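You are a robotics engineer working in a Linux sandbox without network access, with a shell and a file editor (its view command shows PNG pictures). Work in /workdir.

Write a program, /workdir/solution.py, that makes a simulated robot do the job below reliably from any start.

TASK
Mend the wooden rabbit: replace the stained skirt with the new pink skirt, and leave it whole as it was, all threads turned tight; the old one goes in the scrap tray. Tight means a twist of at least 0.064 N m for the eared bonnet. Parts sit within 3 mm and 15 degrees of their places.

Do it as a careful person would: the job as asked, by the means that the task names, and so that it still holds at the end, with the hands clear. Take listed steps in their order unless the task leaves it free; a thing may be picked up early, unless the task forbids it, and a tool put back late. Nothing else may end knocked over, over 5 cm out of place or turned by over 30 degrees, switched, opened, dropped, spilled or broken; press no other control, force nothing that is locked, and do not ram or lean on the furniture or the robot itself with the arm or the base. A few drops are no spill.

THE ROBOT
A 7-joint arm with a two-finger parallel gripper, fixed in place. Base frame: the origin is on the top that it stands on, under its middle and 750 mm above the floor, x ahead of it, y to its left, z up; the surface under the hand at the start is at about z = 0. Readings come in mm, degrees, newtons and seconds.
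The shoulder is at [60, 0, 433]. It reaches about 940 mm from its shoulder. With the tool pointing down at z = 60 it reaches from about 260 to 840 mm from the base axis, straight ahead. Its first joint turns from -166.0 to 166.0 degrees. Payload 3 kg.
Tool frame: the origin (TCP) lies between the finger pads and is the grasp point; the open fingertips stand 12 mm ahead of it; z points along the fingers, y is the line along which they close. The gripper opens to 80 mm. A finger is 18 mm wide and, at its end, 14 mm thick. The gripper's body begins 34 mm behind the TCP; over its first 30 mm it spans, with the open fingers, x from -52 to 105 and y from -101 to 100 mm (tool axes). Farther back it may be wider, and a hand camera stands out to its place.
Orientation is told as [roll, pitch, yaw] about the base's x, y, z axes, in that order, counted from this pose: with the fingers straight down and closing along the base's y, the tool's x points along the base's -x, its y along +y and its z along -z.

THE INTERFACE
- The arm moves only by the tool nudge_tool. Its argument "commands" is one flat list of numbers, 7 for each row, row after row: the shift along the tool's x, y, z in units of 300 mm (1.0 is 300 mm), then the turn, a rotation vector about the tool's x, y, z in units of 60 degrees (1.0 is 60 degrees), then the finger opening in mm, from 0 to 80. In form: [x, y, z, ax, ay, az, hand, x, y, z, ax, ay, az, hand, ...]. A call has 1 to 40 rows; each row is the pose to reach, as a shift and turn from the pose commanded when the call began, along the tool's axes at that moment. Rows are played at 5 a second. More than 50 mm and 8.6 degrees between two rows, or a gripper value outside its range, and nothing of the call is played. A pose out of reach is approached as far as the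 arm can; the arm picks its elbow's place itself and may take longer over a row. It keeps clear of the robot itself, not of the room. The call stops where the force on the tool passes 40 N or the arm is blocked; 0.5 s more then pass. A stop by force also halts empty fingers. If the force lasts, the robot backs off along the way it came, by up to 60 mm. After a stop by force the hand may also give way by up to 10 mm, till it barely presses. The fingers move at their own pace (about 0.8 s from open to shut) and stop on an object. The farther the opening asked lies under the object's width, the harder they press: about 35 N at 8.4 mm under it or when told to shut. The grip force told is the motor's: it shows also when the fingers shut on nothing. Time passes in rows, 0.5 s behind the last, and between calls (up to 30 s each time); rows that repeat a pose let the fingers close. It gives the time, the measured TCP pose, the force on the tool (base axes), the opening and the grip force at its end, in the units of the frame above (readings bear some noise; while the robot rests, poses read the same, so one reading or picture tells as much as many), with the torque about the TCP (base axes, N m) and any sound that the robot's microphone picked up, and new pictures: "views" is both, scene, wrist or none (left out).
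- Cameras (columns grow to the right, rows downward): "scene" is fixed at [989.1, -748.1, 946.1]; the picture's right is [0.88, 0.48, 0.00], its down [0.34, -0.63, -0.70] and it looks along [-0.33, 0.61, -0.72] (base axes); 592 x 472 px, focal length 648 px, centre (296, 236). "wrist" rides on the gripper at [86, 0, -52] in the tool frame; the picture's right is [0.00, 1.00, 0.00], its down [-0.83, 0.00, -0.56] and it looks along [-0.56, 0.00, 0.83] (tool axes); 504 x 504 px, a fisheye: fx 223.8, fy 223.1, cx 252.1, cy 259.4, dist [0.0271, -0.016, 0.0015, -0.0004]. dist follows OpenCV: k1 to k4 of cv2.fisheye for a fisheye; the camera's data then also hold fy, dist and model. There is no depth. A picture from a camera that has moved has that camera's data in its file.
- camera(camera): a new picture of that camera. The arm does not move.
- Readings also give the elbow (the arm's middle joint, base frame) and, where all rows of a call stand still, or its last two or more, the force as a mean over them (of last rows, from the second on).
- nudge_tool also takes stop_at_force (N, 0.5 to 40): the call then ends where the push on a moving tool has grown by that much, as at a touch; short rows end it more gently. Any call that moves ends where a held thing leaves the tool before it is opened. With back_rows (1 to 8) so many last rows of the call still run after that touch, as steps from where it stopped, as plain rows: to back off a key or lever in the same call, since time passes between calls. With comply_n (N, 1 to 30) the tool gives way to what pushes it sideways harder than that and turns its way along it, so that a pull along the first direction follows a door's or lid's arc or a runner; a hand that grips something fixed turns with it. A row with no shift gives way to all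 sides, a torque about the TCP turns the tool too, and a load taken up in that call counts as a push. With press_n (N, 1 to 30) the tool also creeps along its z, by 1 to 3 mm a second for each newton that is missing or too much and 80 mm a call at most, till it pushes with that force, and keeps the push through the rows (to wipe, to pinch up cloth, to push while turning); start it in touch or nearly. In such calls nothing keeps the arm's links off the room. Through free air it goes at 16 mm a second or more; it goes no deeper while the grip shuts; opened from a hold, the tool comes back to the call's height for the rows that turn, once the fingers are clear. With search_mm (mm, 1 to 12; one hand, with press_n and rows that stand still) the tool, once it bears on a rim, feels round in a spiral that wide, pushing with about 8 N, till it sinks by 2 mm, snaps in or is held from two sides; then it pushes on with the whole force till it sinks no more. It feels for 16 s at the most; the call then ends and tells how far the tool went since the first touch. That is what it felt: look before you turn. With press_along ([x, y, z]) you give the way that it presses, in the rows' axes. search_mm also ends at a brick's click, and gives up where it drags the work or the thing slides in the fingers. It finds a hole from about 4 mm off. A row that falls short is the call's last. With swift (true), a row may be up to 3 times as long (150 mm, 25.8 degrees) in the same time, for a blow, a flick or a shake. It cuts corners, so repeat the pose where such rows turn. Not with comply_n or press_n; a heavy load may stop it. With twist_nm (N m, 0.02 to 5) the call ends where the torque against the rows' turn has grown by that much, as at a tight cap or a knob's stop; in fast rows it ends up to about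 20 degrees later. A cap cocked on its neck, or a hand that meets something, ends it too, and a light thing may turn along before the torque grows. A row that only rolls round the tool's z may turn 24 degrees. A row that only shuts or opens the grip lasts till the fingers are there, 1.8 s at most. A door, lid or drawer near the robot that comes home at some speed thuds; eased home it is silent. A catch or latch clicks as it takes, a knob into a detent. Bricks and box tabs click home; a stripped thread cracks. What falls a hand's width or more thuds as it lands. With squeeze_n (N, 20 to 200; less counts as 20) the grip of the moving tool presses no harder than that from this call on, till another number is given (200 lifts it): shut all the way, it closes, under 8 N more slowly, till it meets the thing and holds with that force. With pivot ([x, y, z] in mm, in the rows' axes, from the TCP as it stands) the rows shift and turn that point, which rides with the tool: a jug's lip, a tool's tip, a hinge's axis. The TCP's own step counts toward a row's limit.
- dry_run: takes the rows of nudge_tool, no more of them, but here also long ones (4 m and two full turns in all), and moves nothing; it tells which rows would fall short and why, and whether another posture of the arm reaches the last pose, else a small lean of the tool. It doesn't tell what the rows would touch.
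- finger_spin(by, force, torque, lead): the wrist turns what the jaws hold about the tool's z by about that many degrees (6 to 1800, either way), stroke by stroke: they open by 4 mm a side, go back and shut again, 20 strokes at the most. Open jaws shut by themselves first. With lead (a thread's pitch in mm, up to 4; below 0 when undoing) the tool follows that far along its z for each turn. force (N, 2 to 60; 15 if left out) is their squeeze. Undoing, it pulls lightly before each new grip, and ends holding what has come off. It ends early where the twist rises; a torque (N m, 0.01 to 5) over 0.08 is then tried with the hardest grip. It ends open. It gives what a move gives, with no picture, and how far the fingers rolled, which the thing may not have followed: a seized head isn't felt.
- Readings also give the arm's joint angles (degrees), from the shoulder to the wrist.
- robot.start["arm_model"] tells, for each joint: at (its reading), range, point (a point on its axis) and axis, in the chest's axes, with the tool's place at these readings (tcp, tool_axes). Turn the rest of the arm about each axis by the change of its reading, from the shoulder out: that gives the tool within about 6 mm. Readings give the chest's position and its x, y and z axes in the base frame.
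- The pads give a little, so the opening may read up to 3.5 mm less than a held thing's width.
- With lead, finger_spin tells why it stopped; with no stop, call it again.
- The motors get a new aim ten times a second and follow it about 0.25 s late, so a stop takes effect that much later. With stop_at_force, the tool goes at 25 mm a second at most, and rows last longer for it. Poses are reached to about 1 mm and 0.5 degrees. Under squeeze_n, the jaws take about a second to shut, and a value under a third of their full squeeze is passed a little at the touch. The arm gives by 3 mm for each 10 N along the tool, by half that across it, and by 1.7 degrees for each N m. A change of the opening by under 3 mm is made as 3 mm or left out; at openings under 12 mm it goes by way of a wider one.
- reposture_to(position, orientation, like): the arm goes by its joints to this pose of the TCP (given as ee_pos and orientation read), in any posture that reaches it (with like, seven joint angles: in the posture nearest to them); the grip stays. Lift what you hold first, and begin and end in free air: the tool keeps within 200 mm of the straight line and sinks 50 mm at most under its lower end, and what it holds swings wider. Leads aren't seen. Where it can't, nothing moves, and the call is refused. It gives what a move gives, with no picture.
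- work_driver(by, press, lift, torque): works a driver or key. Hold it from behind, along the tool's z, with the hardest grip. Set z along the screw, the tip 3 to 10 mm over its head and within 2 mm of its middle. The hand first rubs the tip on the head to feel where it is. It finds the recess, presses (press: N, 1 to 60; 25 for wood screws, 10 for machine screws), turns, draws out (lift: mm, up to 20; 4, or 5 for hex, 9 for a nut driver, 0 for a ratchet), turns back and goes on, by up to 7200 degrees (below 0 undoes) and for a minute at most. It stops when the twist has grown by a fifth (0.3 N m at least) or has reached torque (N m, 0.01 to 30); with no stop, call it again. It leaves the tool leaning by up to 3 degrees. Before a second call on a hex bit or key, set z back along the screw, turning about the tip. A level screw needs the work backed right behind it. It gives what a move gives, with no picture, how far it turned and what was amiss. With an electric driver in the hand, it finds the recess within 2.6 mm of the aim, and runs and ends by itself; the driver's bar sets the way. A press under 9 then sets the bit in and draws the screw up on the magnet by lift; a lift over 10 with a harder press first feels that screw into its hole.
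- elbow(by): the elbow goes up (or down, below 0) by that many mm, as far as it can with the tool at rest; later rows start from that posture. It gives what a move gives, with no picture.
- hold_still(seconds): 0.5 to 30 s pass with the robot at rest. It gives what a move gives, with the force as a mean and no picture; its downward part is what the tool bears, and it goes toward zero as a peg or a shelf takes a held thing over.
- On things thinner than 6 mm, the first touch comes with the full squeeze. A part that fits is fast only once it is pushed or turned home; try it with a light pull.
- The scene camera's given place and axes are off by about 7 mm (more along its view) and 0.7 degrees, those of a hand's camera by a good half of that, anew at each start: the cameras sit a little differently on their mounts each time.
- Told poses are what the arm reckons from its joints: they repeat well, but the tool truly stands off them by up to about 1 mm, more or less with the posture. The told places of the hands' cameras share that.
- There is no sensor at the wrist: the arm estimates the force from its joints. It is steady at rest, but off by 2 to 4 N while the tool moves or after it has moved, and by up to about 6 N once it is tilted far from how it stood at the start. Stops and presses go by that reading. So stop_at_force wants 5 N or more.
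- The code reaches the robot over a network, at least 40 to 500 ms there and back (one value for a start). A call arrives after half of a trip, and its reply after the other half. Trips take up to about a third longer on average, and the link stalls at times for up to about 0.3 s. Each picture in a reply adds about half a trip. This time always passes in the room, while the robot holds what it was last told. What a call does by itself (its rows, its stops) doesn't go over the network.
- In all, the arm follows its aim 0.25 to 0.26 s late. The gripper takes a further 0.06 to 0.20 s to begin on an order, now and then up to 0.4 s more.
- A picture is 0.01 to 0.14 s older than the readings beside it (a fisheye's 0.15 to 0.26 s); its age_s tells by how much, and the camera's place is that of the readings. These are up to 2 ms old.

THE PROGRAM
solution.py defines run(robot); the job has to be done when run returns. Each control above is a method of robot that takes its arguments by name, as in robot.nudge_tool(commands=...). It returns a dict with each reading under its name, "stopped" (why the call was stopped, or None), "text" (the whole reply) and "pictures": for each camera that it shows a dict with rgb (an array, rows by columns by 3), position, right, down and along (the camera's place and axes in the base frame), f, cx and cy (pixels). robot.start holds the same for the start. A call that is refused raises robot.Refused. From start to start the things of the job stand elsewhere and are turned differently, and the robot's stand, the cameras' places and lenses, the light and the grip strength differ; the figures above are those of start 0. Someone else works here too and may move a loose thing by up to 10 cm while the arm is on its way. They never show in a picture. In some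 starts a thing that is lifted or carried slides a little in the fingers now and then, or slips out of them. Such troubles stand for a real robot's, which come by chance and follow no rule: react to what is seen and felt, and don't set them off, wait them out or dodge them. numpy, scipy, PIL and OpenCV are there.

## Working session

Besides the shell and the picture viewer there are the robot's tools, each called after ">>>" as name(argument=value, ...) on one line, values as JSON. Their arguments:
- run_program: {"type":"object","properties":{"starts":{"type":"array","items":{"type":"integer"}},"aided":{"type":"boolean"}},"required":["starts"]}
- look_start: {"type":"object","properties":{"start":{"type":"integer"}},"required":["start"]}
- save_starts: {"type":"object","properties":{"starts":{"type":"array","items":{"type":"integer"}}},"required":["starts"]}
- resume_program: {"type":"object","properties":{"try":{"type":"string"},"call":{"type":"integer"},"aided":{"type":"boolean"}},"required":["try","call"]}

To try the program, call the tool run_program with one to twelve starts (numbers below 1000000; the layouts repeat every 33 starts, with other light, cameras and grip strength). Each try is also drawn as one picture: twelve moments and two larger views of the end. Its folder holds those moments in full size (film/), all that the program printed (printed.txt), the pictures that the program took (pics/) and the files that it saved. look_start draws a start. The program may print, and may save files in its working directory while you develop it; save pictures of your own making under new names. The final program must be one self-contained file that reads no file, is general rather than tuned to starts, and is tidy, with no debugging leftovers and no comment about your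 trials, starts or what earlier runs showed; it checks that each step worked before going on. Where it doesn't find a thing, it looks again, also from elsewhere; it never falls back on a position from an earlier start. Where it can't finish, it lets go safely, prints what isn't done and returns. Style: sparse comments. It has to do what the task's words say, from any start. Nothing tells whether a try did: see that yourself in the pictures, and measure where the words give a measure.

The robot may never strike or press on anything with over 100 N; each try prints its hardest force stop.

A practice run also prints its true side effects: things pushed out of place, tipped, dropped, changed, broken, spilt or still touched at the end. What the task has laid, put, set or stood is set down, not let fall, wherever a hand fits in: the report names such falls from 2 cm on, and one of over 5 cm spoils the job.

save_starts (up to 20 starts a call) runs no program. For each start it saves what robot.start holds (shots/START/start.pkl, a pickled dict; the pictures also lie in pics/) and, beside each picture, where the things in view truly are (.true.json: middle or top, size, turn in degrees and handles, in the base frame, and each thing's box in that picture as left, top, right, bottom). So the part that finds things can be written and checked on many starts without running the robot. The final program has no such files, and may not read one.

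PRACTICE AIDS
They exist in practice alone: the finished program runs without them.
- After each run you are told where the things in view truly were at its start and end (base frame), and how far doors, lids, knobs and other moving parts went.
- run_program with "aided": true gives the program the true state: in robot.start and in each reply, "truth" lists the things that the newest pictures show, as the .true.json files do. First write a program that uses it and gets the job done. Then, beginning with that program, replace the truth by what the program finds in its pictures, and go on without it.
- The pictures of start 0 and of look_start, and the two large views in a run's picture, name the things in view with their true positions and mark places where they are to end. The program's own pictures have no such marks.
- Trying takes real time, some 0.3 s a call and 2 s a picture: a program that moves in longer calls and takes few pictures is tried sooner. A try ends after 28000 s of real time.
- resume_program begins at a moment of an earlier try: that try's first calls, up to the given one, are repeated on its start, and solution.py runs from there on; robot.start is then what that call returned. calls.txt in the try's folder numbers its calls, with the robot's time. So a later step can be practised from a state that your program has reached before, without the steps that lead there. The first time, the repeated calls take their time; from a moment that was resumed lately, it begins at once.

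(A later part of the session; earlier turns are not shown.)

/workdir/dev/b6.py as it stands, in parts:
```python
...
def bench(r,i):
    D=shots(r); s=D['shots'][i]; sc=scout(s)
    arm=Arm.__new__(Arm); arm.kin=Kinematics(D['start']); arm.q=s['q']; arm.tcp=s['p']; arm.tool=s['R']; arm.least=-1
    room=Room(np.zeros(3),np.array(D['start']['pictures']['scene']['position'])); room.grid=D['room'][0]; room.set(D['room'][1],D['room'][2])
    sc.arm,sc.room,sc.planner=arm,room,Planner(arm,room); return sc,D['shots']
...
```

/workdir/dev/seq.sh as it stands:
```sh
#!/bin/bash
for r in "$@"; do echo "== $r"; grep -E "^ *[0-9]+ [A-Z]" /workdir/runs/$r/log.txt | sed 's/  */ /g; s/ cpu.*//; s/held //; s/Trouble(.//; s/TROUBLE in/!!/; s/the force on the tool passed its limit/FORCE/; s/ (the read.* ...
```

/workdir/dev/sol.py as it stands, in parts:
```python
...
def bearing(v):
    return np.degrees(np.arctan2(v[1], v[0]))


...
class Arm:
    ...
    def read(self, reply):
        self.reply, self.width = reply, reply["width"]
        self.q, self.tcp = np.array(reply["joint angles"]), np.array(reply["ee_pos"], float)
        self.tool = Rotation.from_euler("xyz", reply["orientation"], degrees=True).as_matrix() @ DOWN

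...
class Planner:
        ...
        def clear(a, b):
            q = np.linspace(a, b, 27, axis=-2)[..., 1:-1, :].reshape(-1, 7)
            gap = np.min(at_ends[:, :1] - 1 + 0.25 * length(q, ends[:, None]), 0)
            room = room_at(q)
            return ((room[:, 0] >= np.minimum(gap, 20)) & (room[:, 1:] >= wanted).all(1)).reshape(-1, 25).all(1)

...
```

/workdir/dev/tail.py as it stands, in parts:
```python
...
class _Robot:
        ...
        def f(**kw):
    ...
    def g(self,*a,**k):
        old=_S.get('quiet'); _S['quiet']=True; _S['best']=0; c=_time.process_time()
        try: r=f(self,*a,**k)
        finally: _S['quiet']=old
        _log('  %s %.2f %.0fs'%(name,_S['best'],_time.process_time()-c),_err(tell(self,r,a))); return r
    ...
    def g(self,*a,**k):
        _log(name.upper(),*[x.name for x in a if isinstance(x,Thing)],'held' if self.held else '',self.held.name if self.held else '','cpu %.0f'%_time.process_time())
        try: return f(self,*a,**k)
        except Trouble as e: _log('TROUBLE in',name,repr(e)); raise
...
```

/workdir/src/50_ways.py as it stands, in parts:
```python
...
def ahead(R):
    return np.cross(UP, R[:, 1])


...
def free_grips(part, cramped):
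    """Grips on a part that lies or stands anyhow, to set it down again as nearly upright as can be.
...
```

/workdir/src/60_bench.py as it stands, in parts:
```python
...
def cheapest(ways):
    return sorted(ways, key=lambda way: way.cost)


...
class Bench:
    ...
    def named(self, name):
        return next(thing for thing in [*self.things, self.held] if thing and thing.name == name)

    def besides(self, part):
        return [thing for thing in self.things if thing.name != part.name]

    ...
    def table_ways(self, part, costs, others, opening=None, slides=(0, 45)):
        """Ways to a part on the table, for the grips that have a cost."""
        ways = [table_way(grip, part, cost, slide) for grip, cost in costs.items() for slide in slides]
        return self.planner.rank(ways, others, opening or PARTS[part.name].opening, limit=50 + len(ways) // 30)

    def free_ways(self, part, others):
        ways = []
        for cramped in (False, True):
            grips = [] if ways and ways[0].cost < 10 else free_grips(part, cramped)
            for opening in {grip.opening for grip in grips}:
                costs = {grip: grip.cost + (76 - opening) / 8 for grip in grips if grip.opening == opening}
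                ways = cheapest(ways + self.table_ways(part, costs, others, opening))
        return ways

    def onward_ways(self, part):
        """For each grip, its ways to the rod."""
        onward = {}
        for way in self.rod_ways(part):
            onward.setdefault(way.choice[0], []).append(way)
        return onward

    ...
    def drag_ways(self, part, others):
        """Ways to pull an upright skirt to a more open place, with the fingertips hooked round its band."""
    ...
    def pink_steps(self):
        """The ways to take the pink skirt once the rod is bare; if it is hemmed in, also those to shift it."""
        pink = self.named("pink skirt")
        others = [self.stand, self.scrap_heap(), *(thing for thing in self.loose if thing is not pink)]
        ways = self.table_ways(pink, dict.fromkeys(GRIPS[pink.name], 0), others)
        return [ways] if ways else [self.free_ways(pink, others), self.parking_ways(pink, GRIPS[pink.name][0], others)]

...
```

>>> run_program(starts=[48,114,147,213,15,241,121], aided=true)

```text
start 48: the program ran to its end; ended at 804 s after 344 calls; force stops 0; side effects: basket of yarn yarn ball5 was pushed out of place; picture: runs/063_start48/film.png
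truly, at the start (base frame, mm): rabbit stand middle [269.0, 188.0, 86.0], turned 52.0 degrees; pink skirt middle [146.0, 225.0, 25.0], turned -22.0 degrees; blue bodice middle [272.0, 186.0, 91.0], turned 52.0 degrees; ruff collar middle [269.0, 188.0, 115.0], turned 52.0 degrees; wooden rabbit head middle [272.0, 185.0, 140.0], turned 52.0 degrees; eared bonnet middle [269.0, 188.0, 194.0], turned 52.0 degrees; stained skirt middle [269.0, 188.0, 47.0], turned 52.0 degrees; scrap tray top [343.0, 329.0, 4.0], turned 45.0 degrees; ball of yarn middle [104.0, 486.0, 104.0], turned -115.0 degrees; ball of yarn middle [105.0, 392.0, 49.0], turned -128.0 degrees; ball of yarn middle [198.0, 513.0, 55.0], turned 54.0 degrees; ball of yarn middle [16.0, 459.0, 53.0], turned 65.0 degrees; wicker basket middle [113.0, 481.0, 43.0], turned -127.0 degrees; ball of yarn middle [111.0, 578.0, 48.0], turned -139.0 degrees; scrap tray middle [343.0, 329.0, 11.0], turned 45.0 degrees; doll ear middle [-188.0, 455.0, 224.0], turned to 0.1 degrees (shut -60.0, open 60.0)
truly, at the end (base frame, mm): rabbit stand middle [270.0, 188.0, 86.0], turned 52.0 degrees; pink skirt middle [146.0, 225.0, 25.0], turned -22.0 degrees; blue bodice middle [214.0, 86.0, 19.0], turned -51.0 degrees; ruff collar middle [427.0, 268.0, 5.0], turned -94.0 degrees; wooden rabbit head middle [489.0, 342.0, 20.0], turned 151.0 degrees; eared bonnet middle [307.0, 419.0, 33.0], turned -30.0 degrees; stained skirt middle [363.0, 327.0, 29.0], turned 55.0 degrees; scrap tray top [343.0, 329.0, 4.0], turned 45.0 degrees; ball of yarn middle [117.0, 383.0, 47.0], turned -138.0 degrees; ball of yarn middle [114.0, 481.0, 93.0], turned -117.0 degrees; scrap tray middle [343.0, 329.0, 11.0], turned 45.0 degrees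; ball of yarn middle [16.0, 459.0, 53.0], turned 65.0 degrees; wicker basket middle [113.0, 481.0, 43.0], turned -127.0 degrees; ball of yarn middle [208.0, 503.0, 53.0], turned 70.0 degrees; doll ear middle [-137.0, 402.0, 224.0], turned to 0.1 degrees (shut -60.0, open 60.0); far doll arm middle [-150.0, 349.0, 67.0], turned to 0.0 degrees (shut -40.0, open 170.0)
truly, parts that move: doll ear turns from -60 (shut) to 60 (open) degrees: 0.1 at the start, 0.1 to 0.1 on the way, 0.1 at the end; doll ear turns from -60 (shut) to 60 (open) degrees: 0.1 at the start, 0.1 to 0.1 on the way, 0.1 at the end; doll ear turns from -60 (shut) to 60 (open) degrees: 0.1 at the start, 0.1 to 0.1 on the way, 0.1 at the end; far doll arm turns from -40 (shut) to 170 (open) degrees: 0 at the start, 0 to 0 on the way, 0 at the end
Setback: something is in the hand's way.
Setback: something is in the hand's way.
Setback: something is in the hand's way.
Setback: something is in the hand's way.
Setback: something is in the hand's way.
Setback: something is in the hand's way.
Giving up: too much went wrong.
Not done: the pink skirt is not on the rabbit; the bodice is not on the rabbit; the collar is not on the rabbit; the head is not on the rabbit; the bonnet is not on the rabbit; the bonnet is not tight.

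start 114: the program ran to its end; ended at 759 s after 325 calls; force stops 0; side effects: basket of yarn yarn ball5 was pushed out of place; picture: runs/063_start114/film.png
truly, at the start (base frame, mm): rabbit stand middle [269.0, 188.0, 86.0], turned 52.0 degrees; pink skirt middle [146.0, 225.0, 25.0], turned -22.0 degrees; blue bodice middle [272.0, 186.0, 91.0], turned 52.0 degrees; ruff collar middle [269.0, 188.0, 115.0], turned 52.0 degrees; wooden rabbit head middle [272.0, 185.0, 140.0], turned 52.0 degrees; eared bonnet middle [269.0, 188.0, 194.0], turned 52.0 degrees; stained skirt middle [269.0, 188.0, 47.0], turned 52.0 degrees; scrap tray top [343.0, 329.0, 4.0], turned 45.0 degrees
truly, at the end (base frame, mm): rabbit stand middle [269.0, 188.0, 86.0], turned 53.0 degrees; pink skirt middle [146.0, 225.0, 25.0], turned -22.0 degrees; blue bodice middle [462.0, 314.0, 19.0], turned -74.0 degrees; ruff collar middle [396.0, 246.0, 5.0], turned -66.0 degrees; wooden rabbit head middle [312.0, 476.0, 20.0], turned -99.0 degrees; eared bonnet middle [436.0, 385.0, 33.0], turned -120.0 degrees; stained skirt middle [343.0, 323.0, 29.0], turned 11.0 degrees; scrap tray top [343.0, 329.0, 4.0], turned 45.0 degrees; ball of yarn middle [116.0, 384.0, 47.0], turned -137.0 degrees; ball of yarn middle [113.0, 481.0, 81.0], turned -127.0 degrees; scrap tray middle [343.0, 329.0, 11.0], turned 45.0 degrees; ball of yarn middle [16.0, 459.0, 53.0], turned 65.0 degrees; wicker basket middle [113.0, 481.0, 43.0], turned -127.0 degrees; ball of yarn middle [209.0, 504.0, 52.0], turned 68.0 degrees; doll ear middle [-137.0, 402.0, 224.0], turned to 0.1 degrees (shut -60.0, open 60.0); far doll arm middle [-150.0, 349.0, 67.0], turned to 0.0 degrees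 (shut -40.0, open 170.0)
truly, parts that move: doll ear turns from -60 (shut) to 60 (open) degrees: 0.1 at the start, 0.1 to 0.1 on the way, 0.1 at the end; doll ear turns from -60 (shut) to 60 (open) degrees: 0.1 at the start, 0.1 to 0.1 on the way, 0.1 at the end; doll ear turns from -60 (shut) to 60 (open) degrees: 0.1 at the start, 0.1 to 0.1 on the way, 0.1 at the end; far doll arm turns from -40 (shut) to 170 (open) degrees: 0 at the start, 0 to 0 on the way, 0 at the end
Setback: something is in the hand's way.
Setback: something is in the hand's way.
Setback: something is in the hand's way.
Setback: something is in the hand's way.
Setback: something is in the hand's way.
Setback: something is in the hand's way.
Giving up: too much went wrong.
Not done: the pink skirt is not on the rabbit; the bodice is not on the rabbit; the collar is not on the rabbit; the head is not on the rabbit; the bonnet is not on the rabbit; the bonnet is not tight.

start 147: the program ran to its end; ended at 775 s after 333 calls; force stops 0; side effects: basket of yarn yarn ball5 was pushed out of place; picture: runs/063_start147/film.png
truly, at the start (base frame, mm): rabbit stand middle [269.0, 188.0, 86.0], turned 52.0 degrees; pink skirt middle [146.0, 225.0, 25.0], turned -22.0 degrees; blue bodice middle [272.0, 186.0, 91.0], turned 52.0 degrees; ruff collar middle [269.0, 188.0, 115.0], turned 52.0 degrees; wooden rabbit head middle [272.0, 185.0, 140.0], turned 52.0 degrees; eared bonnet middle [269.0, 188.0, 194.0], turned 52.0 degrees; stained skirt middle [269.0, 188.0, 47.0], turned 52.0 degrees; scrap tray top [343.0, 329.0, 4.0], turned 45.0 degrees; ball of yarn middle [104.0, 486.0, 104.0], turned -115.0 degrees; doll ear middle [-137.0, 402.0, 224.0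], turned to 0.1 degrees (shut -60.0, open 60.0); ball of yarn middle [198.0, 513.0, 55.0], turned 54.0 degrees; ball of yarn middle [105.0, 392.0, 49.0], turned -128.0 degrees; ball of yarn middle [111.0, 578.0, 48.0], turned -139.0 degrees; ball of yarn middle [16.0, 459.0, 53.0], turned 65.0 degrees; wicker basket middle [113.0, 481.0, 43.0], turned -127.0 degrees; doll ear middle [-188.0, 455.0, 224.0], turned to 0.1 degrees (shut -60.0, open 60.0)
truly, at the end (base frame, mm): rabbit stand middle [269.0, 188.0, 86.0], turned 52.0 degrees; pink skirt middle [146.0, 225.0, 25.0], turned -22.0 degrees; blue bodice middle [439.0, 292.0, 19.0], turned -85.0 degrees; ruff collar middle [372.0, 233.0, 5.0], turned -41.0 degrees; wooden rabbit head middle [329.0, 474.0, 20.0], turned -109.0 degrees; eared bonnet middle [464.0, 363.0, 33.0], turned -180.0 degrees; stained skirt middle [341.0, 329.0, 29.0], turned -156.0 degrees; scrap tray top [343.0, 329.0, 4.0], turned 45.0 degrees; ball of yarn middle [117.0, 383.0, 47.0], turned -138.0 degrees; scrap tray middle [343.0, 329.0, 11.0], turned 45.0 degrees; ball of yarn middle [113.0, 480.0, 79.0], turned -127.0 degrees; ball of yarn middle [16.0, 459.0, 53.0], turned 65.0 degrees; wicker basket middle [113.0, 481.0, 43.0], turned -127.0 degrees; ball of yarn middle [209.0, 505.0, 52.0], turned 71.0 degrees; doll ear middle [-137.0, 402.0, 224.0], turned to 0.1 degrees (shut -60.0, open 60.0); far doll arm middle [-150.0, 349.0, 67.0], turned to 0.0 degrees (shut -40.0, open 170.0)
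truly, parts that move: doll ear turns from -60 (shut) to 60 (open) degrees: 0.1 at the start, 0.1 to 0.1 on the way, 0.1 at the end; doll ear turns from -60 (shut) to 60 (open) degrees: 0.1 at the start, 0.1 to 0.1 on the way, 0.1 at the end; doll ear turns from -60 (shut) to 60 (open) degrees: 0.1 at the start, 0.1 to 0.1 on the way, 0.1 at the end; far doll arm turns from -40 (shut) to 170 (open) degrees: 0 at the start, 0 to 0 on the way, 0 at the end
Setback: something is in the hand's way.
Setback: something is in the hand's way.
Setback: something is in the hand's way.
Setback: something is in the hand's way.
Setback: something is in the hand's way.
Setback: something is in the hand's way.
Giving up: too much went wrong.
Not done: the pink skirt is not on the rabbit; the bodice is not on the rabbit; the collar is not on the rabbit; the head is not on the rabbit; the bonnet is not on the rabbit; the bonnet is not tight.

start 213: the program ran to its end; ended at 747 s after 356 calls; force stops 0; side effects: none; picture: runs/063_start213/film.png
truly, at the start (base frame, mm): rabbit stand middle [269.0, 188.0, 86.0], turned 52.0 degrees; pink skirt middle [146.0, 225.0, 25.0], turned -22.0 degrees; blue bodice middle [272.0, 186.0, 91.0], turned 52.0 degrees; ruff collar middle [269.0, 188.0, 115.0], turned 52.0 degrees; wooden rabbit head middle [272.0, 185.0, 140.0], turned 52.0 degrees; eared bonnet middle [269.0, 188.0, 194.0], turned 52.0 degrees; stained skirt middle [269.0, 188.0, 47.0], turned 52.0 degrees; scrap tray top [343.0, 329.0, 4.0], turned 45.0 degrees; scrap tray middle [343.0, 329.0, 11.0], turned 45.0 degrees; ball of yarn middle [104.0, 486.0, 104.0], turned -115.0 degrees; ball of yarn middle [198.0, 513.0, 55.0], turned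 54.0 degrees; ball of yarn middle [105.0, 392.0, 49.0], turned -128.0 degrees
truly, at the end (base frame, mm): rabbit stand middle [269.0, 188.0, 86.0], turned 53.0 degrees; pink skirt middle [146.0, 225.0, 25.0], turned -22.0 degrees; blue bodice middle [458.0, 310.0, 19.0], turned -74.0 degrees; ruff collar middle [383.0, 231.0, 5.0], turned -51.0 degrees; wooden rabbit head middle [319.0, 483.0, 20.0], turned -109.0 degrees; eared bonnet middle [433.0, 393.0, 33.0], turned -170.0 degrees; stained skirt middle [348.0, 314.0, 29.0], turned 13.0 degrees; scrap tray top [343.0, 329.0, 4.0], turned 45.0 degrees; ball of yarn middle [109.0, 389.0, 47.0], turned -131.0 degrees; ball of yarn middle [103.0, 484.0, 98.0], turned -117.0 degrees; scrap tray middle [343.0, 329.0, 11.0], turned 45.0 degrees; ball of yarn middle [16.0, 459.0, 53.0], turned 65.0 degrees; wicker basket middle [113.0, 481.0, 43.0], turned -127.0 degrees; ball of yarn middle [202.0, 510.0, 54.0], turned 57.0 degrees; doll ear middle [-137.0, 402.0, 224.0], turned to 0.1 degrees (shut -60.0, open 60.0); far doll arm middle [-150.0, 349.0, 67.0], turned to 0.0 degrees (shut -40.0, open 170.0)
truly, parts that move: doll ear turns from -60 (shut) to 60 (open) degrees: 0.1 at the start, 0.1 to 0.1 on the way, 0.1 at the end; doll ear turns from -60 (shut) to 60 (open) degrees: 0.1 at the start, 0.1 to 0.1 on the way, 0.1 at the end; doll ear turns from -60 (shut) to 60 (open) degrees: 0.1 at the start, 0.1 to 0.1 on the way, 0.1 at the end; far doll arm turns from -40 (shut) to 170 (open) degrees: 0 at the start, 0 to 0 on the way, 0 at the end
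Setback: the part slipped in the fingers.
Setback: something is in the hand's way.
Setback: something is in the hand's way.
Setback: something is in the hand's way.
Setback: something is in the hand's way.
Setback: something is in the hand's way.
Setback: something is in the hand's way.
Giving up: too much went wrong.
Not done: the pink skirt is not on the rabbit; the bodice is not on the rabbit; the collar is not on the rabbit; the head is not on the rabbit; the bonnet is not on the rabbit; the bonnet is not tight.

start 15: the program ran to its end; ended at 917 s after 339 calls; force stops 0; side effects: none; picture: runs/063_start15/film.png
truly, at the start (base frame, mm): rabbit stand middle [269.0, 188.0, 86.0], turned 52.0 degrees; pink skirt middle [146.0, 225.0, 25.0], turned -22.0 degrees; blue bodice middle [272.0, 186.0, 91.0], turned 52.0 degrees; ruff collar middle [269.0, 188.0, 115.0], turned 52.0 degrees; wooden rabbit head middle [272.0, 185.0, 140.0], turned 52.0 degrees; eared bonnet middle [269.0, 188.0, 194.0], turned 52.0 degrees; stained skirt middle [269.0, 188.0, 47.0], turned 52.0 degrees; scrap tray top [343.0, 329.0, 4.0], turned 45.0 degrees; scrap tray middle [343.0, 329.0, 11.0], turned 45.0 degrees
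truly, at the end (base frame, mm): rabbit stand middle [268.0, 188.0, 86.0], turned 55.0 degrees; pink skirt middle [146.0, 225.0, 25.0], turned -22.0 degrees; blue bodice middle [324.0, 485.0, 19.0], turned -65.0 degrees; ruff collar middle [417.0, 268.0, 5.0], turned -82.0 degrees; wooden rabbit head middle [222.0, 277.0, 20.0], turned 80.0 degrees; eared bonnet middle [488.0, 337.0, 33.0], turned -170.0 degrees; stained skirt middle [345.0, 329.0, 29.0], turned 86.0 degrees; scrap tray top [343.0, 329.0, 4.0], turned 45.0 degrees; scrap tray middle [343.0, 329.0, 11.0], turned 45.0 degrees; ball of yarn middle [198.0, 513.0, 55.0], turned 54.0 degrees; ball of yarn middle [104.0, 486.0, 104.0], turned -115.0 degrees; ball of yarn middle [105.0, 392.0, 49.0], turned -128.0 degrees; wicker basket middle [113.0, 481.0, 43.0], turned -127.0 degrees; ball of yarn middle [111.0, 578.0, 48.0], turned -139.0 degrees; ball of yarn middle [16.0, 459.0, 53.0], turned 65.0 degrees
truly, parts that move: doll ear turns from -60 (shut) to 60 (open) degrees: 0.1 at the start, 0.1 to 0.1 on the way, 0.1 at the end; doll ear turns from -60 (shut) to 60 (open) degrees: 0.1 at the start, 0.1 to 0.1 on the way, 0.1 at the end; doll ear turns from -60 (shut) to 60 (open) degrees: 0.1 at the start, 0.1 to 0.1 on the way, 0.1 at the end; far doll arm turns from -40 (shut) to 170 (open) degrees: 0 at the start, 0 to 0 on the way, 0 at the end
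Setback: the arm finds no clear way.
Setback: the arm finds no clear way.
Setback: the arm finds no clear way.
Setback: the arm finds no clear way.
Setback: the stained skirt is not where it was.
Setback: the arm finds no clear way.
Setback: the arm finds no clear way.
Setback: the arm finds no clear way.
Setback: the arm finds no clear way.
Setback: the arm finds no clear way.
Setback: the arm finds no clear way.
Giving up: too much went wrong.
Not done: the pink skirt is not on the rabbit; the bodice is not on the rabbit; the collar is not on the rabbit; the head is not on the rabbit; the bonnet is not on the rabbit; the bonnet is not tight.

start 241: the program ran to its end; ended at 617 s after 330 calls; force stops 0; side effects: none; picture: runs/063_start241/film.png
truly, at the start (base frame, mm): rabbit stand middle [342.0, -2.0, 86.0], turned -36.0 degrees; pink skirt middle [172.0, 69.0, 25.0], turned -104.0 degrees; blue bodice middle [340.0, -5.0, 91.0], turned -36.0 degrees; ruff collar middle [342.0, -2.0, 115.0], turned -36.0 degrees; wooden rabbit head middle [340.0, -5.0, 140.0], turned -36.0 degrees; eared bonnet middle [342.0, -2.0, 194.0], turned -36.0 degrees; stained skirt middle [342.0, -2.0, 47.0], turned -36.0 degrees; scrap tray top [525.0, -10.0, 4.0], turned 0.0 degrees
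truly, at the end (base frame, mm): rabbit stand middle [342.0, -2.0, 86.0], turned -36.0 degrees; pink skirt middle [343.0, -2.0, 47.0], turned -135.0 degrees; blue bodice middle [233.0, -89.0, 19.0], turned -151.0 degrees; ruff collar middle [396.0, -101.0, 5.0], turned -125.0 degrees; wooden rabbit head middle [595.0, 91.0, 20.0], turned -164.0 degrees; eared bonnet middle [626.0, -41.0, 33.0], turned 170.0 degrees; stained skirt middle [523.0, -15.0, 29.0], turned -125.0 degrees; scrap tray top [525.0, -10.0, 4.0], turned 0.0 degrees; scrap tray middle [525.0, -10.0, 11.0], turned 0.0 degrees; ball of yarn middle [401.0, 202.0, 49.0], turned -173.0 degrees; ball of yarn middle [467.0, 270.0, 104.0], turned -160.0 degrees; ball of yarn middle [553.0, 223.0, 55.0], turned 9.0 degrees; wicker basket middle [470.0, 260.0, 43.0], turned -172.0 degrees; ball of yarn middle [386.0, 313.0, 53.0], turned 20.0 degrees; ball of yarn middle [537.0, 330.0, 48.0], turned 176.0 degrees
truly, parts that move: doll ear turns from -60 (shut) to 60 (open) degrees: 0.1 at the start, 0.1 to 0.1 on the way, 0.1 at the end; doll ear turns from -60 (shut) to 60 (open) degrees: 0.1 at the start, 0.1 to 0.1 on the way, 0.1 at the end; far doll arm turns from -40 (shut) to 170 (open) degrees: 0 at the start, 0 to 0 on the way, 0 at the end; doll ear turns from -60 (shut) to 60 (open) degrees: 0.1 at the start, 0.1 to 0.1 on the way, 0.1 at the end
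Setback: the stained skirt is not where it was.
pink on

start 121: the program ran to its end; ended at 671 s after 304 calls; force stops 0; side effects: none; picture: runs/063_start121/film.png
truly, at the start (base frame, mm): rabbit stand middle [666.0, -183.0, 86.0], turned 96.0 degrees; pink skirt middle [734.0, -20.0, 25.0], turned -17.0 degrees; blue bodice middle [669.0, -183.0, 91.0], turned 96.0 degrees; ruff collar middle [666.0, -183.0, 115.0], turned 96.0 degrees; wooden rabbit head middle [669.0, -183.0, 140.0], turned 96.0 degrees; eared bonnet middle [666.0, -183.0, 194.0], turned 96.0 degrees; stained skirt middle [666.0, -183.0, 47.0], turned 96.0 degrees; scrap tray top [660.0, 125.0, 4.0], turned 90.0 degrees; ball of yarn middle [379.0, 67.0, 104.0], turned -70.0 degrees; ball of yarn middle [427.0, 153.0, 55.0], turned 99.0 degrees; ball of yarn middle [320.0, 137.0, 48.0], turned -94.0 degrees; wicker basket middle [390.0, 70.0, 43.0], turned -82.0 degrees; ball of yarn middle [448.0, 1.0, 49.0], turned -83.0 degrees; ball of yarn middle [337.0, -14.0, 53.0], turned 110.0 degrees; doll ear middle [269.0, -163.0, 224.0], turned to 0.1 degrees (shut -60.0, open 60.0)
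truly, at the end (base frame, mm): rabbit stand middle [666.0, -183.0, 86.0], turned 96.0 degrees; pink skirt middle [666.0, -183.0, 47.0], turned 13.0 degrees; blue bodice middle [471.0, -218.0, 19.0], turned -110.0 degrees; ruff collar middle [534.0, -308.0, 5.0], turned -174.0 degrees; wooden rabbit head middle [685.0, -371.0, 20.0], turned 20.0 degrees; eared bonnet middle [634.0, -489.0, 33.0], turned 160.0 degrees; stained skirt middle [642.0, 111.0, 29.0], turned 57.0 degrees; scrap tray top [660.0, 125.0, 4.0], turned 90.0 degrees; ball of yarn middle [448.0, 1.0, 49.0], turned -83.0 degrees; pink ribbon roll middle [351.0, -336.0, 19.0], turned -90.0 degrees; lace roll middle [335.0, -299.0, 18.0], turned -90.0 degrees; far doll arm middle [297.0, -209.0, 67.0], turned to 0.0 degrees (shut -40.0, open 170.0); doll ear middle [269.0, -163.0, 224.0], turned to 0.1 degrees (shut -60.0, open 60.0); grey ribbon roll middle [310.0, -285.0, 20.0], turned -90.0 degrees; ball of yarn middle [337.0, -14.0, 53.0], turned 110.0 degrees; pincushion middle [339.0, -466.0, 17.0], turned -90.0 degrees
truly, parts that move: doll ear turns from -60 (shut) to 60 (open) degrees: 0.1 at the start, 0.1 to 0.1 on the way, 0.1 at the end; doll ear turns from -60 (shut) to 60 (open) degrees: 0.1 at the start, 0.1 to 0.1 on the way, 0.1 at the end; doll ear turns from -60 (shut) to 60 (open) degrees: 0.1 at the start, 0.1 to 0.1 on the way, 0.1 at the end; far doll arm turns from -40 (shut) to 170 (open) degrees: 0 at the start, 0 to 0 on the way, 0 at the end; doll leg turns from -12 (shut) to 85 (open) degrees: -0.1 at the start, -0.1 to -0.1 on the way, -0.1 at the end
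pink on
```

```bash
cd /workdir; N=1300 dev/seq.sh 063_start48 063_start15; grep -n "went way\|MOVED\|TROUBLE\|REFUSED" runs/063_start48/log.txt | tail -28 | sed 's/  */ /g' | cut -c1-150; n=$(grep -n "FETCH pink" runs/063_start48/log.txt | head -1 | cut -d: -f1); sed -n "$n,+24p" runs/063_start48/log.txt | sed 's/  */ /g' | cut -c1-170; echo; grep -n "went way\|MOVED\|TROUBLE\|REFUSED\|no ways" runs/063_start15/log.txt | tail -32 | sed 's/  */ /g' | cut -c1-150; for r in 053_start213 051_start147; do N=700 dev/seq.sh $r; done
```

```text
== 063_start48
 0 SURVEY; 70 TAKE_OFF bonnet; 183 HANGS False [35, 317]; 190 PARK bonnet; 258 INSPECT; 279 TAKE_OFF head; 316 PARK head; 369 TAKE_OFF collar; 406 PARK collar; 452 TAKE_OFF bodice; 489 PARK bodice; 533 TAKE_OFF old; 572 SCRAP old; 612 FETCH pink; 637 !! fetch something is in the hand's way"); 646 FETCH pink; 667 !! fetch something is in the hand's way"); 676 FETCH pink; 698 MOVED ball of yarn [105. 392. 49.] [117. 38; 698 MOVED ball of yarn [104. 486. 104.] [112. 4; 698 MOVED ball of yarn [198. 513. 55.] [208. 50; 698 !! fetch something is in the hand's way"); 708 FETCH pink; 729 !! fetch something is in the hand's way"); 739 FETCH pink; 760 !! fetch something is in the hand's way"); 769 FETCH pink; 790 !! fetch something is in the hand's way"); 790 GIVE_UP; 804 END;

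== 063_start15
 0 SURVEY; 67 TAKE_OFF bonnet; 186 HANGS False [39, 321]; 194 PARK bonnet; 252 INSPECT; 274 DRAG pink; 274 !! drag NoWay('the arm finds no clear way'); 288 DRAG pink; 288 !! drag NoWay('the arm finds no clear way'); 296 DRAG pink; 296 !! drag NoWay('the arm finds no clear way'); 304 DRAG pink; 304 !! drag NoWay('the arm finds no clear way'); 312 TAKE_OFF head; 343 PARK head; 439 TAKE_OFF collar; 475 PARK collar; 522 TAKE_OFF bodice; 555 PARK bodice; 606 TAKE_OFF old; 642 SCRAP old; 683 !! scrap the old is not where it was'); 691 FIND old; 734 FETCH pink; 734 DRAG pink; 734 !! drag NoWay('the arm finds no clear way'); 734 !! fetch NoWay('the arm finds no clear way'; 771 FETCH pink; 771 DRAG pink; 771 !! drag NoWay('the arm finds no clear way'); 771 !! fetch NoWay('the arm finds no clear way'; 801 FETCH pink; 801 DRAG pink; 801 !! drag NoWay('the arm finds no clear way'); 801 !! fetch NoWay('the arm finds no clear way'; 829 FETCH pink; 829 DRAG pink; 829 !! drag NoWay('the arm finds no clear way'); 829 !! fetch NoWay('the arm finds no clear way'; 857 FETCH pink; 857 DRAG pink; 857 !! drag NoWay('the arm finds no clear way'); 857 !! fetch NoWay('the arm finds no clear way'; 884 FETCH pink; 884 DRAG pink; 884 !! drag NoWay('the arm finds no clear way'); 884 !! fetch NoWay('the arm fi

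117: 241 went way 0 of 1185 cost 9.3 heading -30 dip 89 dq [-4 0 3 0 -4 0 3]
132: 262 went way 191 of 684 cost -2.1 heading -60 dip 55 dq [-4 0 4 0 -1 0 1]
136: 267 went way 259 of 684 cost -6.6 heading 120 dip 40 dq [-3 -2 3 0 -1 -2 1]
140: 273 went way 481 of 684 cost -4.3 heading -90 dip 60 dq [ 3 0 -3 0 1 0 -1]
143: 277 went way 55 of 684 cost -6.7 heading 180 dip 60 dq [-1 0 1 0 0 0 0]
152: 292 went way 0 of 105 cost 6.6 heading -69 dip 45 dq [-7 0 7 0 -1 0 1]
180: 345 went way 0 of 262 cost 16.1 heading 30 dip 47 dq [ 1 -1 -1 0 0 -1 1]
197: 381 went way 0 of 194 cost 1.8 heading -104 dip 45 dq [ 1 0 -1 0 0 0 0]
223: 433 went way 0 of 269 cost 8.8 heading 110 dip 49 dq [0 0 0 0 0 0 0]
239: 462 went way 0 of 43 cost 4.4 heading -112 dip 40 dq [-3 0 3 0 -1 0 1]
265: 516 went way 0 of 194 cost 9.0 heading 140 dip 41 dq [-4 -2 3 0 -1 -1 1]
280: 541 went way 0 of 43 cost 5.3 heading 160 dip 20 dq [-1 0 1 0 0 0 0]
304: 591 went way 0 of 241 cost 3.2 heading 168 dip 55 dq [-4 -1 4 0 -2 -2 1]
324: 626 went way 0 of 18 cost 15.1 heading -178 dip 56 dq [-4 -1 4 0 -1 -1 1]
332: 637 TROUBLE in fetch Trouble("something is in the hand's way")
340: 658 went way 0 of 18 cost 16.1 heading -178 dip 56 dq [0 0 0 0 0 0 0]
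347: 667 TROUBLE in fetch Trouble("something is in the hand's way")
355: 689 went way 0 of 18 cost 17.0 heading -91 dip 65 dq [ 3 0 -3 0 0 0 0]
361: 698 MOVED ball of yarn [105. 392. 49.] [117. 383. 47.]
362: 698 MOVED ball of yarn [104. 486. 104.] [112. 481. 94.]
363: 698 MOVED ball of yarn [198. 513. 55.] [208. 503. 53.]
365: 698 TROUBLE in fetch Trouble("something is in the hand's way")
373: 720 went way 0 of 18 cost 18.7 heading -91 dip 65 dq [0 0 0 0 0 0 0]
380: 729 TROUBLE in fetch Trouble("something is in the hand's way")
388: 751 went way 0 of 18 cost 20.7 heading -91 dip 65 dq [-5 -1 5 0 -2 0 1]
395: 760 TROUBLE in fetch Trouble("something is in the hand's way")
403: 781 went way 0 of 18 cost 22.7 heading -178 dip 56 dq [-1 0 1 0 0 0 1]
410: 790 TROUBLE in fetch Trouble("something is in the hand's way")
 612 FETCH pink skirt cpu 112
 625 #279 repos 0 [232.8, 337.7, 200.2] F [1.9, 0.9, 2.4] Tz 0.11 w 62.7 [ 92 9 -36 148 41 47 14] 
 626 #280 repos 0 [164.8, 226.3, 150.1] F [0.3, 1.7, 1.0] Tz 0.1 w 62.7 [ 98 11 -40 162 45 47 15] 
 626 went way 0 of 18 cost 15.1 heading -178 dip 56 dq [-4 -1 4 0 -1 -1 1]
 628 #281 nudge 1 [165.1, 226.0, 149.7] F [0.2, 2.0, 1.5] Tz 0.29 w 75.7 [ 98 11 -40 161 45 47 15] 
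 629 #283 picture 43
 629 locate 1.64 0s pink skirt at [146 225 0] err [0.4 0.3 0. ] f -112 df 112 tilt 0/0
 630 #284 nudge 1 [165.1, 226.0, 149.7] F [0.2, 1.9, 1.5] Tz 0.27 w 75.7 [ 98 11 -40 161 45 47 15] 
 635 #285 nudge 20 f7 [164.3, 226.8, 76.7] F [0.0, 1.3, 0.0] Tz 0.26 w 75.7 [ 92 30 -29 154 64 47 0] stopped in row 17: FSTOP
 636 #286 nudge 6 f7 [164.2, 226.9, 74.6] F [-1.5, 1.3, 2.7] Tz 0.14 w 75.7 [ 92 31 -28 154 64 46 0] stopped in row 2: FSTOP
 637 #287 nudge 5 f7 [164.7, 226.3, 73.6] F [-2.2, 2.0, 0.0] Tz 0.16 w 75.7 [ 92 31 -28 154 64 46 0] stopped in row 2: FSTOP
 637 TROUBLE in fetch Trouble("something is in the hand's way")
 637 step at call 287
 637 RECOVER cpu 118
 640 #289 nudge 1 [164.7, 226.4, 73.8] F [-2.0, 1.6, 0.7] Tz 0.14 w 75.7 [ 92 31 -28 154 64 46 0] 
 646 #290 nudge 29 f9 [167.2, 225.8, 216.8] F [1.0, -1.6, 0.2] Tz 0.02 w 75.7 [ 95 -10 -46 165 18 51 37] 
 646 step at call 290
 646 FETCH pink skirt cpu 123
 658 #291 repos 0 [165.0, 226.5, 150.1] F [1.8, 2.5, 1.3] Tz 0.4 w 75.7 [ 55 8 0 162 36 42 22] 
 658 went way 0 of 18 cost 16.1 heading -178 dip 56 dq [0 0 0 0 0 0 0]
 659 #292 nudge 1 [165.0, 226.4, 150.2] F [1.8, 2.4, 1.3] Tz 0.39 w 75.7 [ 55 8 0 162 36 42 22] 
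 661 #294 picture 44
 661 locate 1.63 0s pink skirt at [146 225 0] err [0.3 0.2 0. ] f -112 df 112 tilt 0/0
 662 #295 nudge 1 [165.0, 226.3, 150.2] F [0.8, 2.8, 0.7] Tz 0.44 w 75.7 [ 55 8 0 163 36 42 22] 
 666 #296 nudge 20 f7 [164.4, 226.3, 75.9] F [0.6, 2.7, 0.8] Tz 0.34 w 75.7 [ 53 26 4 157 45 32 12] stopped in row 17: FSTOP

237: 449 went way 0 of 182 cost 2.1 heading -113 dip 45 dq [-3 -1 3 0 -1 0 1]
263: 502 went way 0 of 498 cost 6.8 heading 110 dip 53 dq [-1 0 0 0 0 0 0]
279: 527 went way 0 of 40 cost 4.4 heading -110 dip 40 dq [ 1 0 -1 0 1 0 0]
305: 582 went way 0 of 187 cost 8.1 heading 130 dip 39 dq [-1 0 1 0 0 0 0]
320: 610 went way 0 of 103 cost 4.6 heading 139 dip 20 dq [-2 0 2 0 0 -1 0]
342: 660 went way 0 of 269 cost 3.3 heading 168 dip 55 dq [-2 0 2 0 -1 0 1]
357: 683 TROUBLE in scrap Trouble('the stained skirt is not where it was')
365: 694 went way 20 of 590 cost -3.6 heading 180 dip 60 dq [ 14 0 -14 0 0 0 0]
368: 699 went way 56 of 590 cost -5.8 heading -30 dip 55 dq [-1 0 2 0 0 0 0]
371: 703 went way 52 of 590 cost -4.6 heading -60 dip 90 dq [ 1 0 -1 0 -1 0 1]
376: 711 went way 7 of 644 cost -3.4 heading -30 dip 105 dq [0 0 0 0 0 0 0]
380: 720 went way 239 of 644 cost -6.2 heading 150 dip 90 dq [-3 -2 3 0 -2 -2 1]
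383: 724 went way 183 of 644 cost -4.4 heading -150 dip 90 dq [-2 0 2 0 -2 -1 1]
387: 732 went way 304 of 644 cost -4.2 heading 60 dip 105 dq [ 1 -1 -1 0 1 0 0]
393: 734 no ways
394: 734 TROUBLE in drag NoWay('the arm finds no clear way')
395: 734 TROUBLE in fetch NoWay('the arm finds no clear way')
403: 771 no ways
404: 771 TROUBLE in drag NoWay('the arm finds no clear way')
405: 771 TROUBLE in fetch NoWay('the arm finds no clear way')
412: 801 no ways
413: 801 TROUBLE in drag NoWay('the arm finds no clear way')
414: 801 TROUBLE in fetch NoWay('the arm finds no clear way')
421: 829 no ways
422: 829 TROUBLE in drag NoWay('the arm finds no clear way')
423: 829 TROUBLE in fetch NoWay('the arm finds no clear way')
430: 857 no ways
431: 857 TROUBLE in drag NoWay('the arm finds no clear way')
432: 857 TROUBLE in fetch NoWay('the arm finds no clear way')
439: 884 no ways
440: 884 TROUBLE in drag NoWay('the arm finds no clear way')
441: 884 TROUBLE in fetch NoWay('the arm finds no clear way')
== 053_start213
 0 SURVEY; 56 DRAG pink; 85 FIND pink; 114 TAKE_OFF bonnet; 215 HANGS False [43, 348]; 221 PARK bonnet; 265 INSPECT; 284 TAKE_OFF head; 313 PARK head; 351 TAKE_OFF collar; 376 PARK collar; 410 TAKE_OFF bodice; 438 PARK bodice; 471 TAKE_OFF old; 503 SCRAP old; 533 FETCH pink; 559 PARK pink; 598 FETCH pink; 624 PUT_ON pink; 652 !! put_on the part would not go down'); 661 PUT_ON pink; 739 !! put_on something is in the hand's way"); 747 PUT_ON pink; 767 !! put_on the pink has slid in the fingers'; 772 PARK pink; 806 !! park the pink is not where it was'); 812 FIND pink; 840 FETCH pink; 871 PUT_ON pink; 912 FETCH bodice; 934 PUT_ON bodice; 982 FETCH collar; 1006 PUT_ON collar; 1046 FETCH head; 10

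== 051_start147
 0 SURVEY; 56 DRAG pink; 90 FIND pink; 120 TAKE_OFF bonnet; 231 PARK bonnet; 281 INSPECT; 300 TAKE_OFF head; 332 PARK head; 374 TAKE_OFF collar; 401 PARK collar; 436 TAKE_OFF bodice; 465 PARK bodice; 508 TAKE_OFF old; 542 SCRAP old; 576 FETCH pink; 603 PARK pink; 643 FETCH pink; 675 PUT_ON pink; 718 FETCH bodice; 740 PUT_ON bodice; 794 FETCH collar; 819 PUT_ON collar; 862 FETCH head; 885 PUT_ON head; 933 INSPECT; 949 FETCH bonnet; 978 PUT_ON bonnet; 1100 INSPECT; 1123 TIGHTEN; 1161 INSPECT; 1182 END;
```

View /workdir/runs/063_start48/film.png

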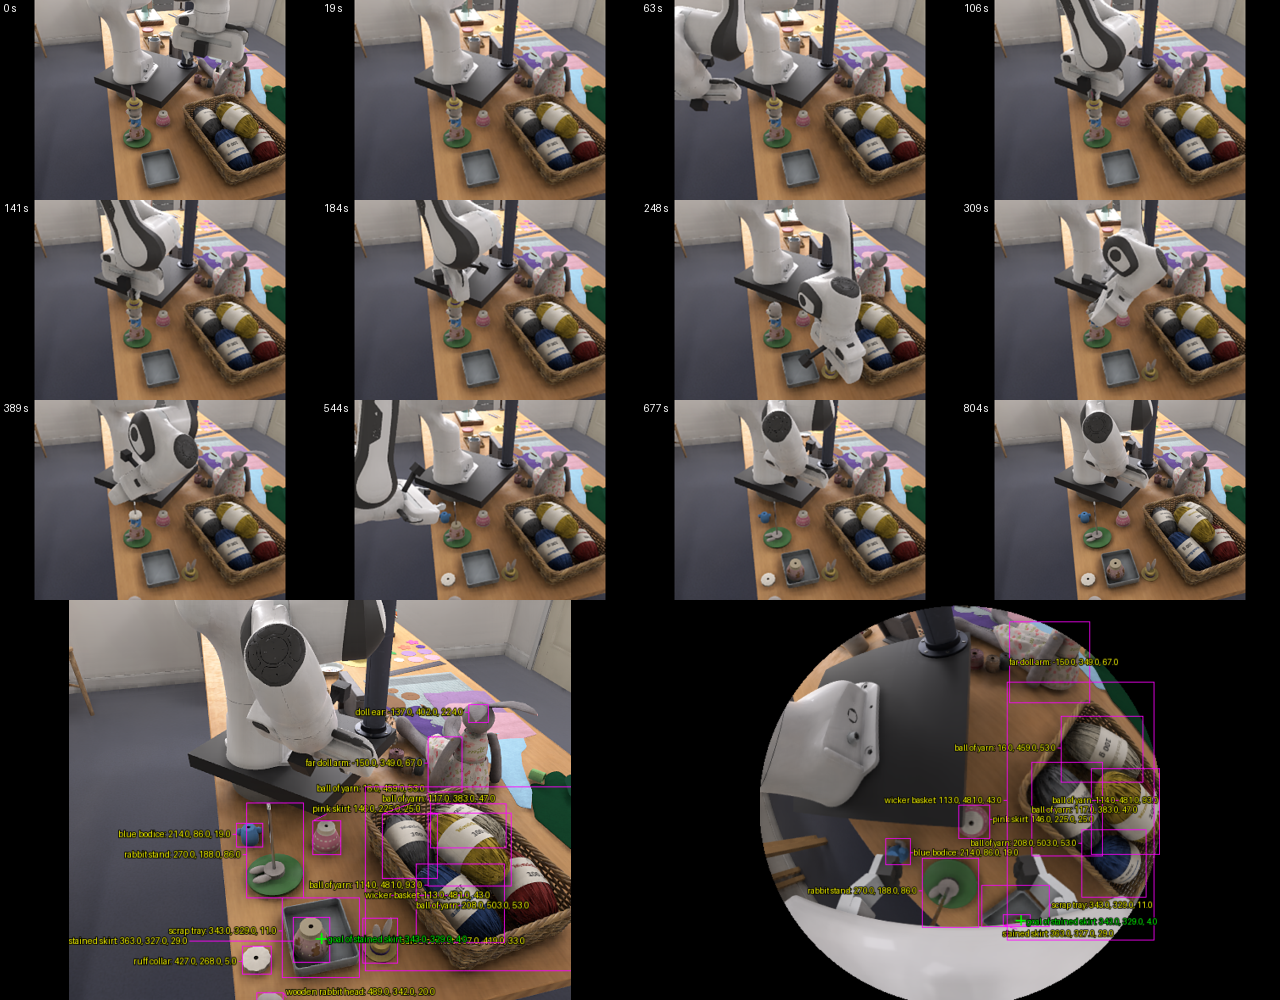

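```bash
cd /workdir; python - <<'E'
p='src/60_bench.py'; s=open(p).read()
old=s[s.index("    def free_ways(self"):s.index("    def onward_ways(self")]
new='''    def free_ways(self, part, others):
        """Ways to a part however it lies. Cramped grips are the last resort, after dragging it clear."""
        ways = []
        for cramped in (False, True):
            if cramped and (ways and ways[0].cost < 10 or self.drag_ways(part, others)):
                break
            grips = free_grips(part, cramped)
            for opening in {grip.opening for grip in grips}:
                costs = {grip: grip.cost + (76 - opening) / 8 for grip in grips if grip.opening == opening}
                ways = cheapest(ways + self.table_ways(part, costs, others, opening))
        return ways

'''
s=s.replace(old,new); open(p,'w').write(s)
E
cat > dev/t3.py <<'E'
from map import *
import glob,os
def info(W):
    if not W: return 'none'
    w=W[0]; g=w.choice[0]; return '%4.1f(%d) s%d head %.0f dip %.0f roll %.0f'%(w.cost,len(W),w.choice[2],bearing(ahead(w.R[0])),np.degrees(np.arctan2(-w.R[0][2,2],w.R[0][2,0])),np.degrees(np.arcsin(g.R[2,1])))
for r in sorted(glob.glob('/workdir/runs/0[3456]*_start*'))[::-1]:
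    r=os.path.basename(r); lay=int(r.split('start')[1])%33
    if lay not in (15,) or r<'039': continue
    try: sc,S=bench(r,10)
    except Exception as e: continue
    if len(sc.stack)<6 or len(sc.loose)<2: continue
    pink=sc.named('pink skirt'); t=time.time(); W=sc.pink_steps(); t=time.time()-t
    print(lay,r,pink.p.round(),info(W[0]),'%.0fs'%t,'| drag',info(sc.drag_ways(pink,sc.besides(pink))),flush=True)
E
cd dev; timeout 280 python t3.py | cut -c1-200; cd ..; mv src src_new; cp -r /tmp/src_058 src; (cd dev; echo OLD; timeout 280 python t3.py); rm -rf src; mv src_new src
```

```text
15 063_start48 [147. 226.   0.] none 2s | drag 20.0(78) s15 head -103 dip 56 roll 0
15 063_start213 [145. 225.  -0.] none 2s | drag 27.9(30) s15 head -101 dip 56 roll 0
15 063_start15 [145. 225.  -0.] 19.8(6) s15 head -178 dip 56 roll -7 5s | drag none
15 063_start147 [146. 225.   0.] none 2s | drag 21.4(60) s15 head -103 dip 56 roll -0
15 063_start114 [146. 225.   0.] none 2s | drag 23.5(72) s15 head -103 dip 52 roll 0
15 053_start213 [145. 225.   0.] none 2s | drag 25.0(36) s15 head -102 dip 56 roll 0
15 051_start147 [146. 225.   0.] none 2s | drag 25.4(42) s15 head -101 dip 52 roll 0
15 042_start114 [147. 225.  -0.] none 2s | drag 25.0(36) s15 head -102 dip 52 roll 0
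15 041_start48 [147. 226.   0.] none 2s | drag 19.5(96) s15 head -103 dip 56 roll 0
15 041_start15 [145. 225.   0.] none 2s | drag 25.9(42) s15 head -101 dip 56 roll 0
15 040_start15 [195. 257.   0.]  3.7(176) s0 head -14 dip 100 roll 0 2s | drag none
OLD
15 063_start48 [147. 226.   0.] none 4s | drag 20.0(78) s15 head -103 dip 56 roll 0
15 063_start213 [145. 225.  -0.] none 5s | drag 27.9(30) s15 head -101 dip 56 roll 0
15 063_start15 [145. 225.  -0.] none 4s | drag none
15 063_start147 [146. 225.   0.] none 4s | drag 21.4(60) s15 head -103 dip 56 roll -0
15 063_start114 [146. 225.   0.] none 4s | drag 23.5(72) s15 head -103 dip 52 roll 0
15 053_start213 [145. 225.   0.] none 4s | drag 25.0(36) s15 head -102 dip 56 roll 0
15 051_start147 [146. 225.   0.] none 4s | drag 25.4(42) s15 head -101 dip 52 roll 0
15 042_start114 [147. 225.  -0.] none 4s | drag 25.0(36) s15 head -102 dip 52 roll 0
15 041_start48 [147. 226.   0.] none 4s | drag 19.5(96) s15 head -103 dip 56 roll 0
15 041_start15 [145. 225.   0.] none 4s | drag 25.9(42) s15 head -101 dip 56 roll 0
15 040_start15 [195. 257.   0.]  3.7(107) s0 head -14 dip 100 roll 0 1s | drag none
```

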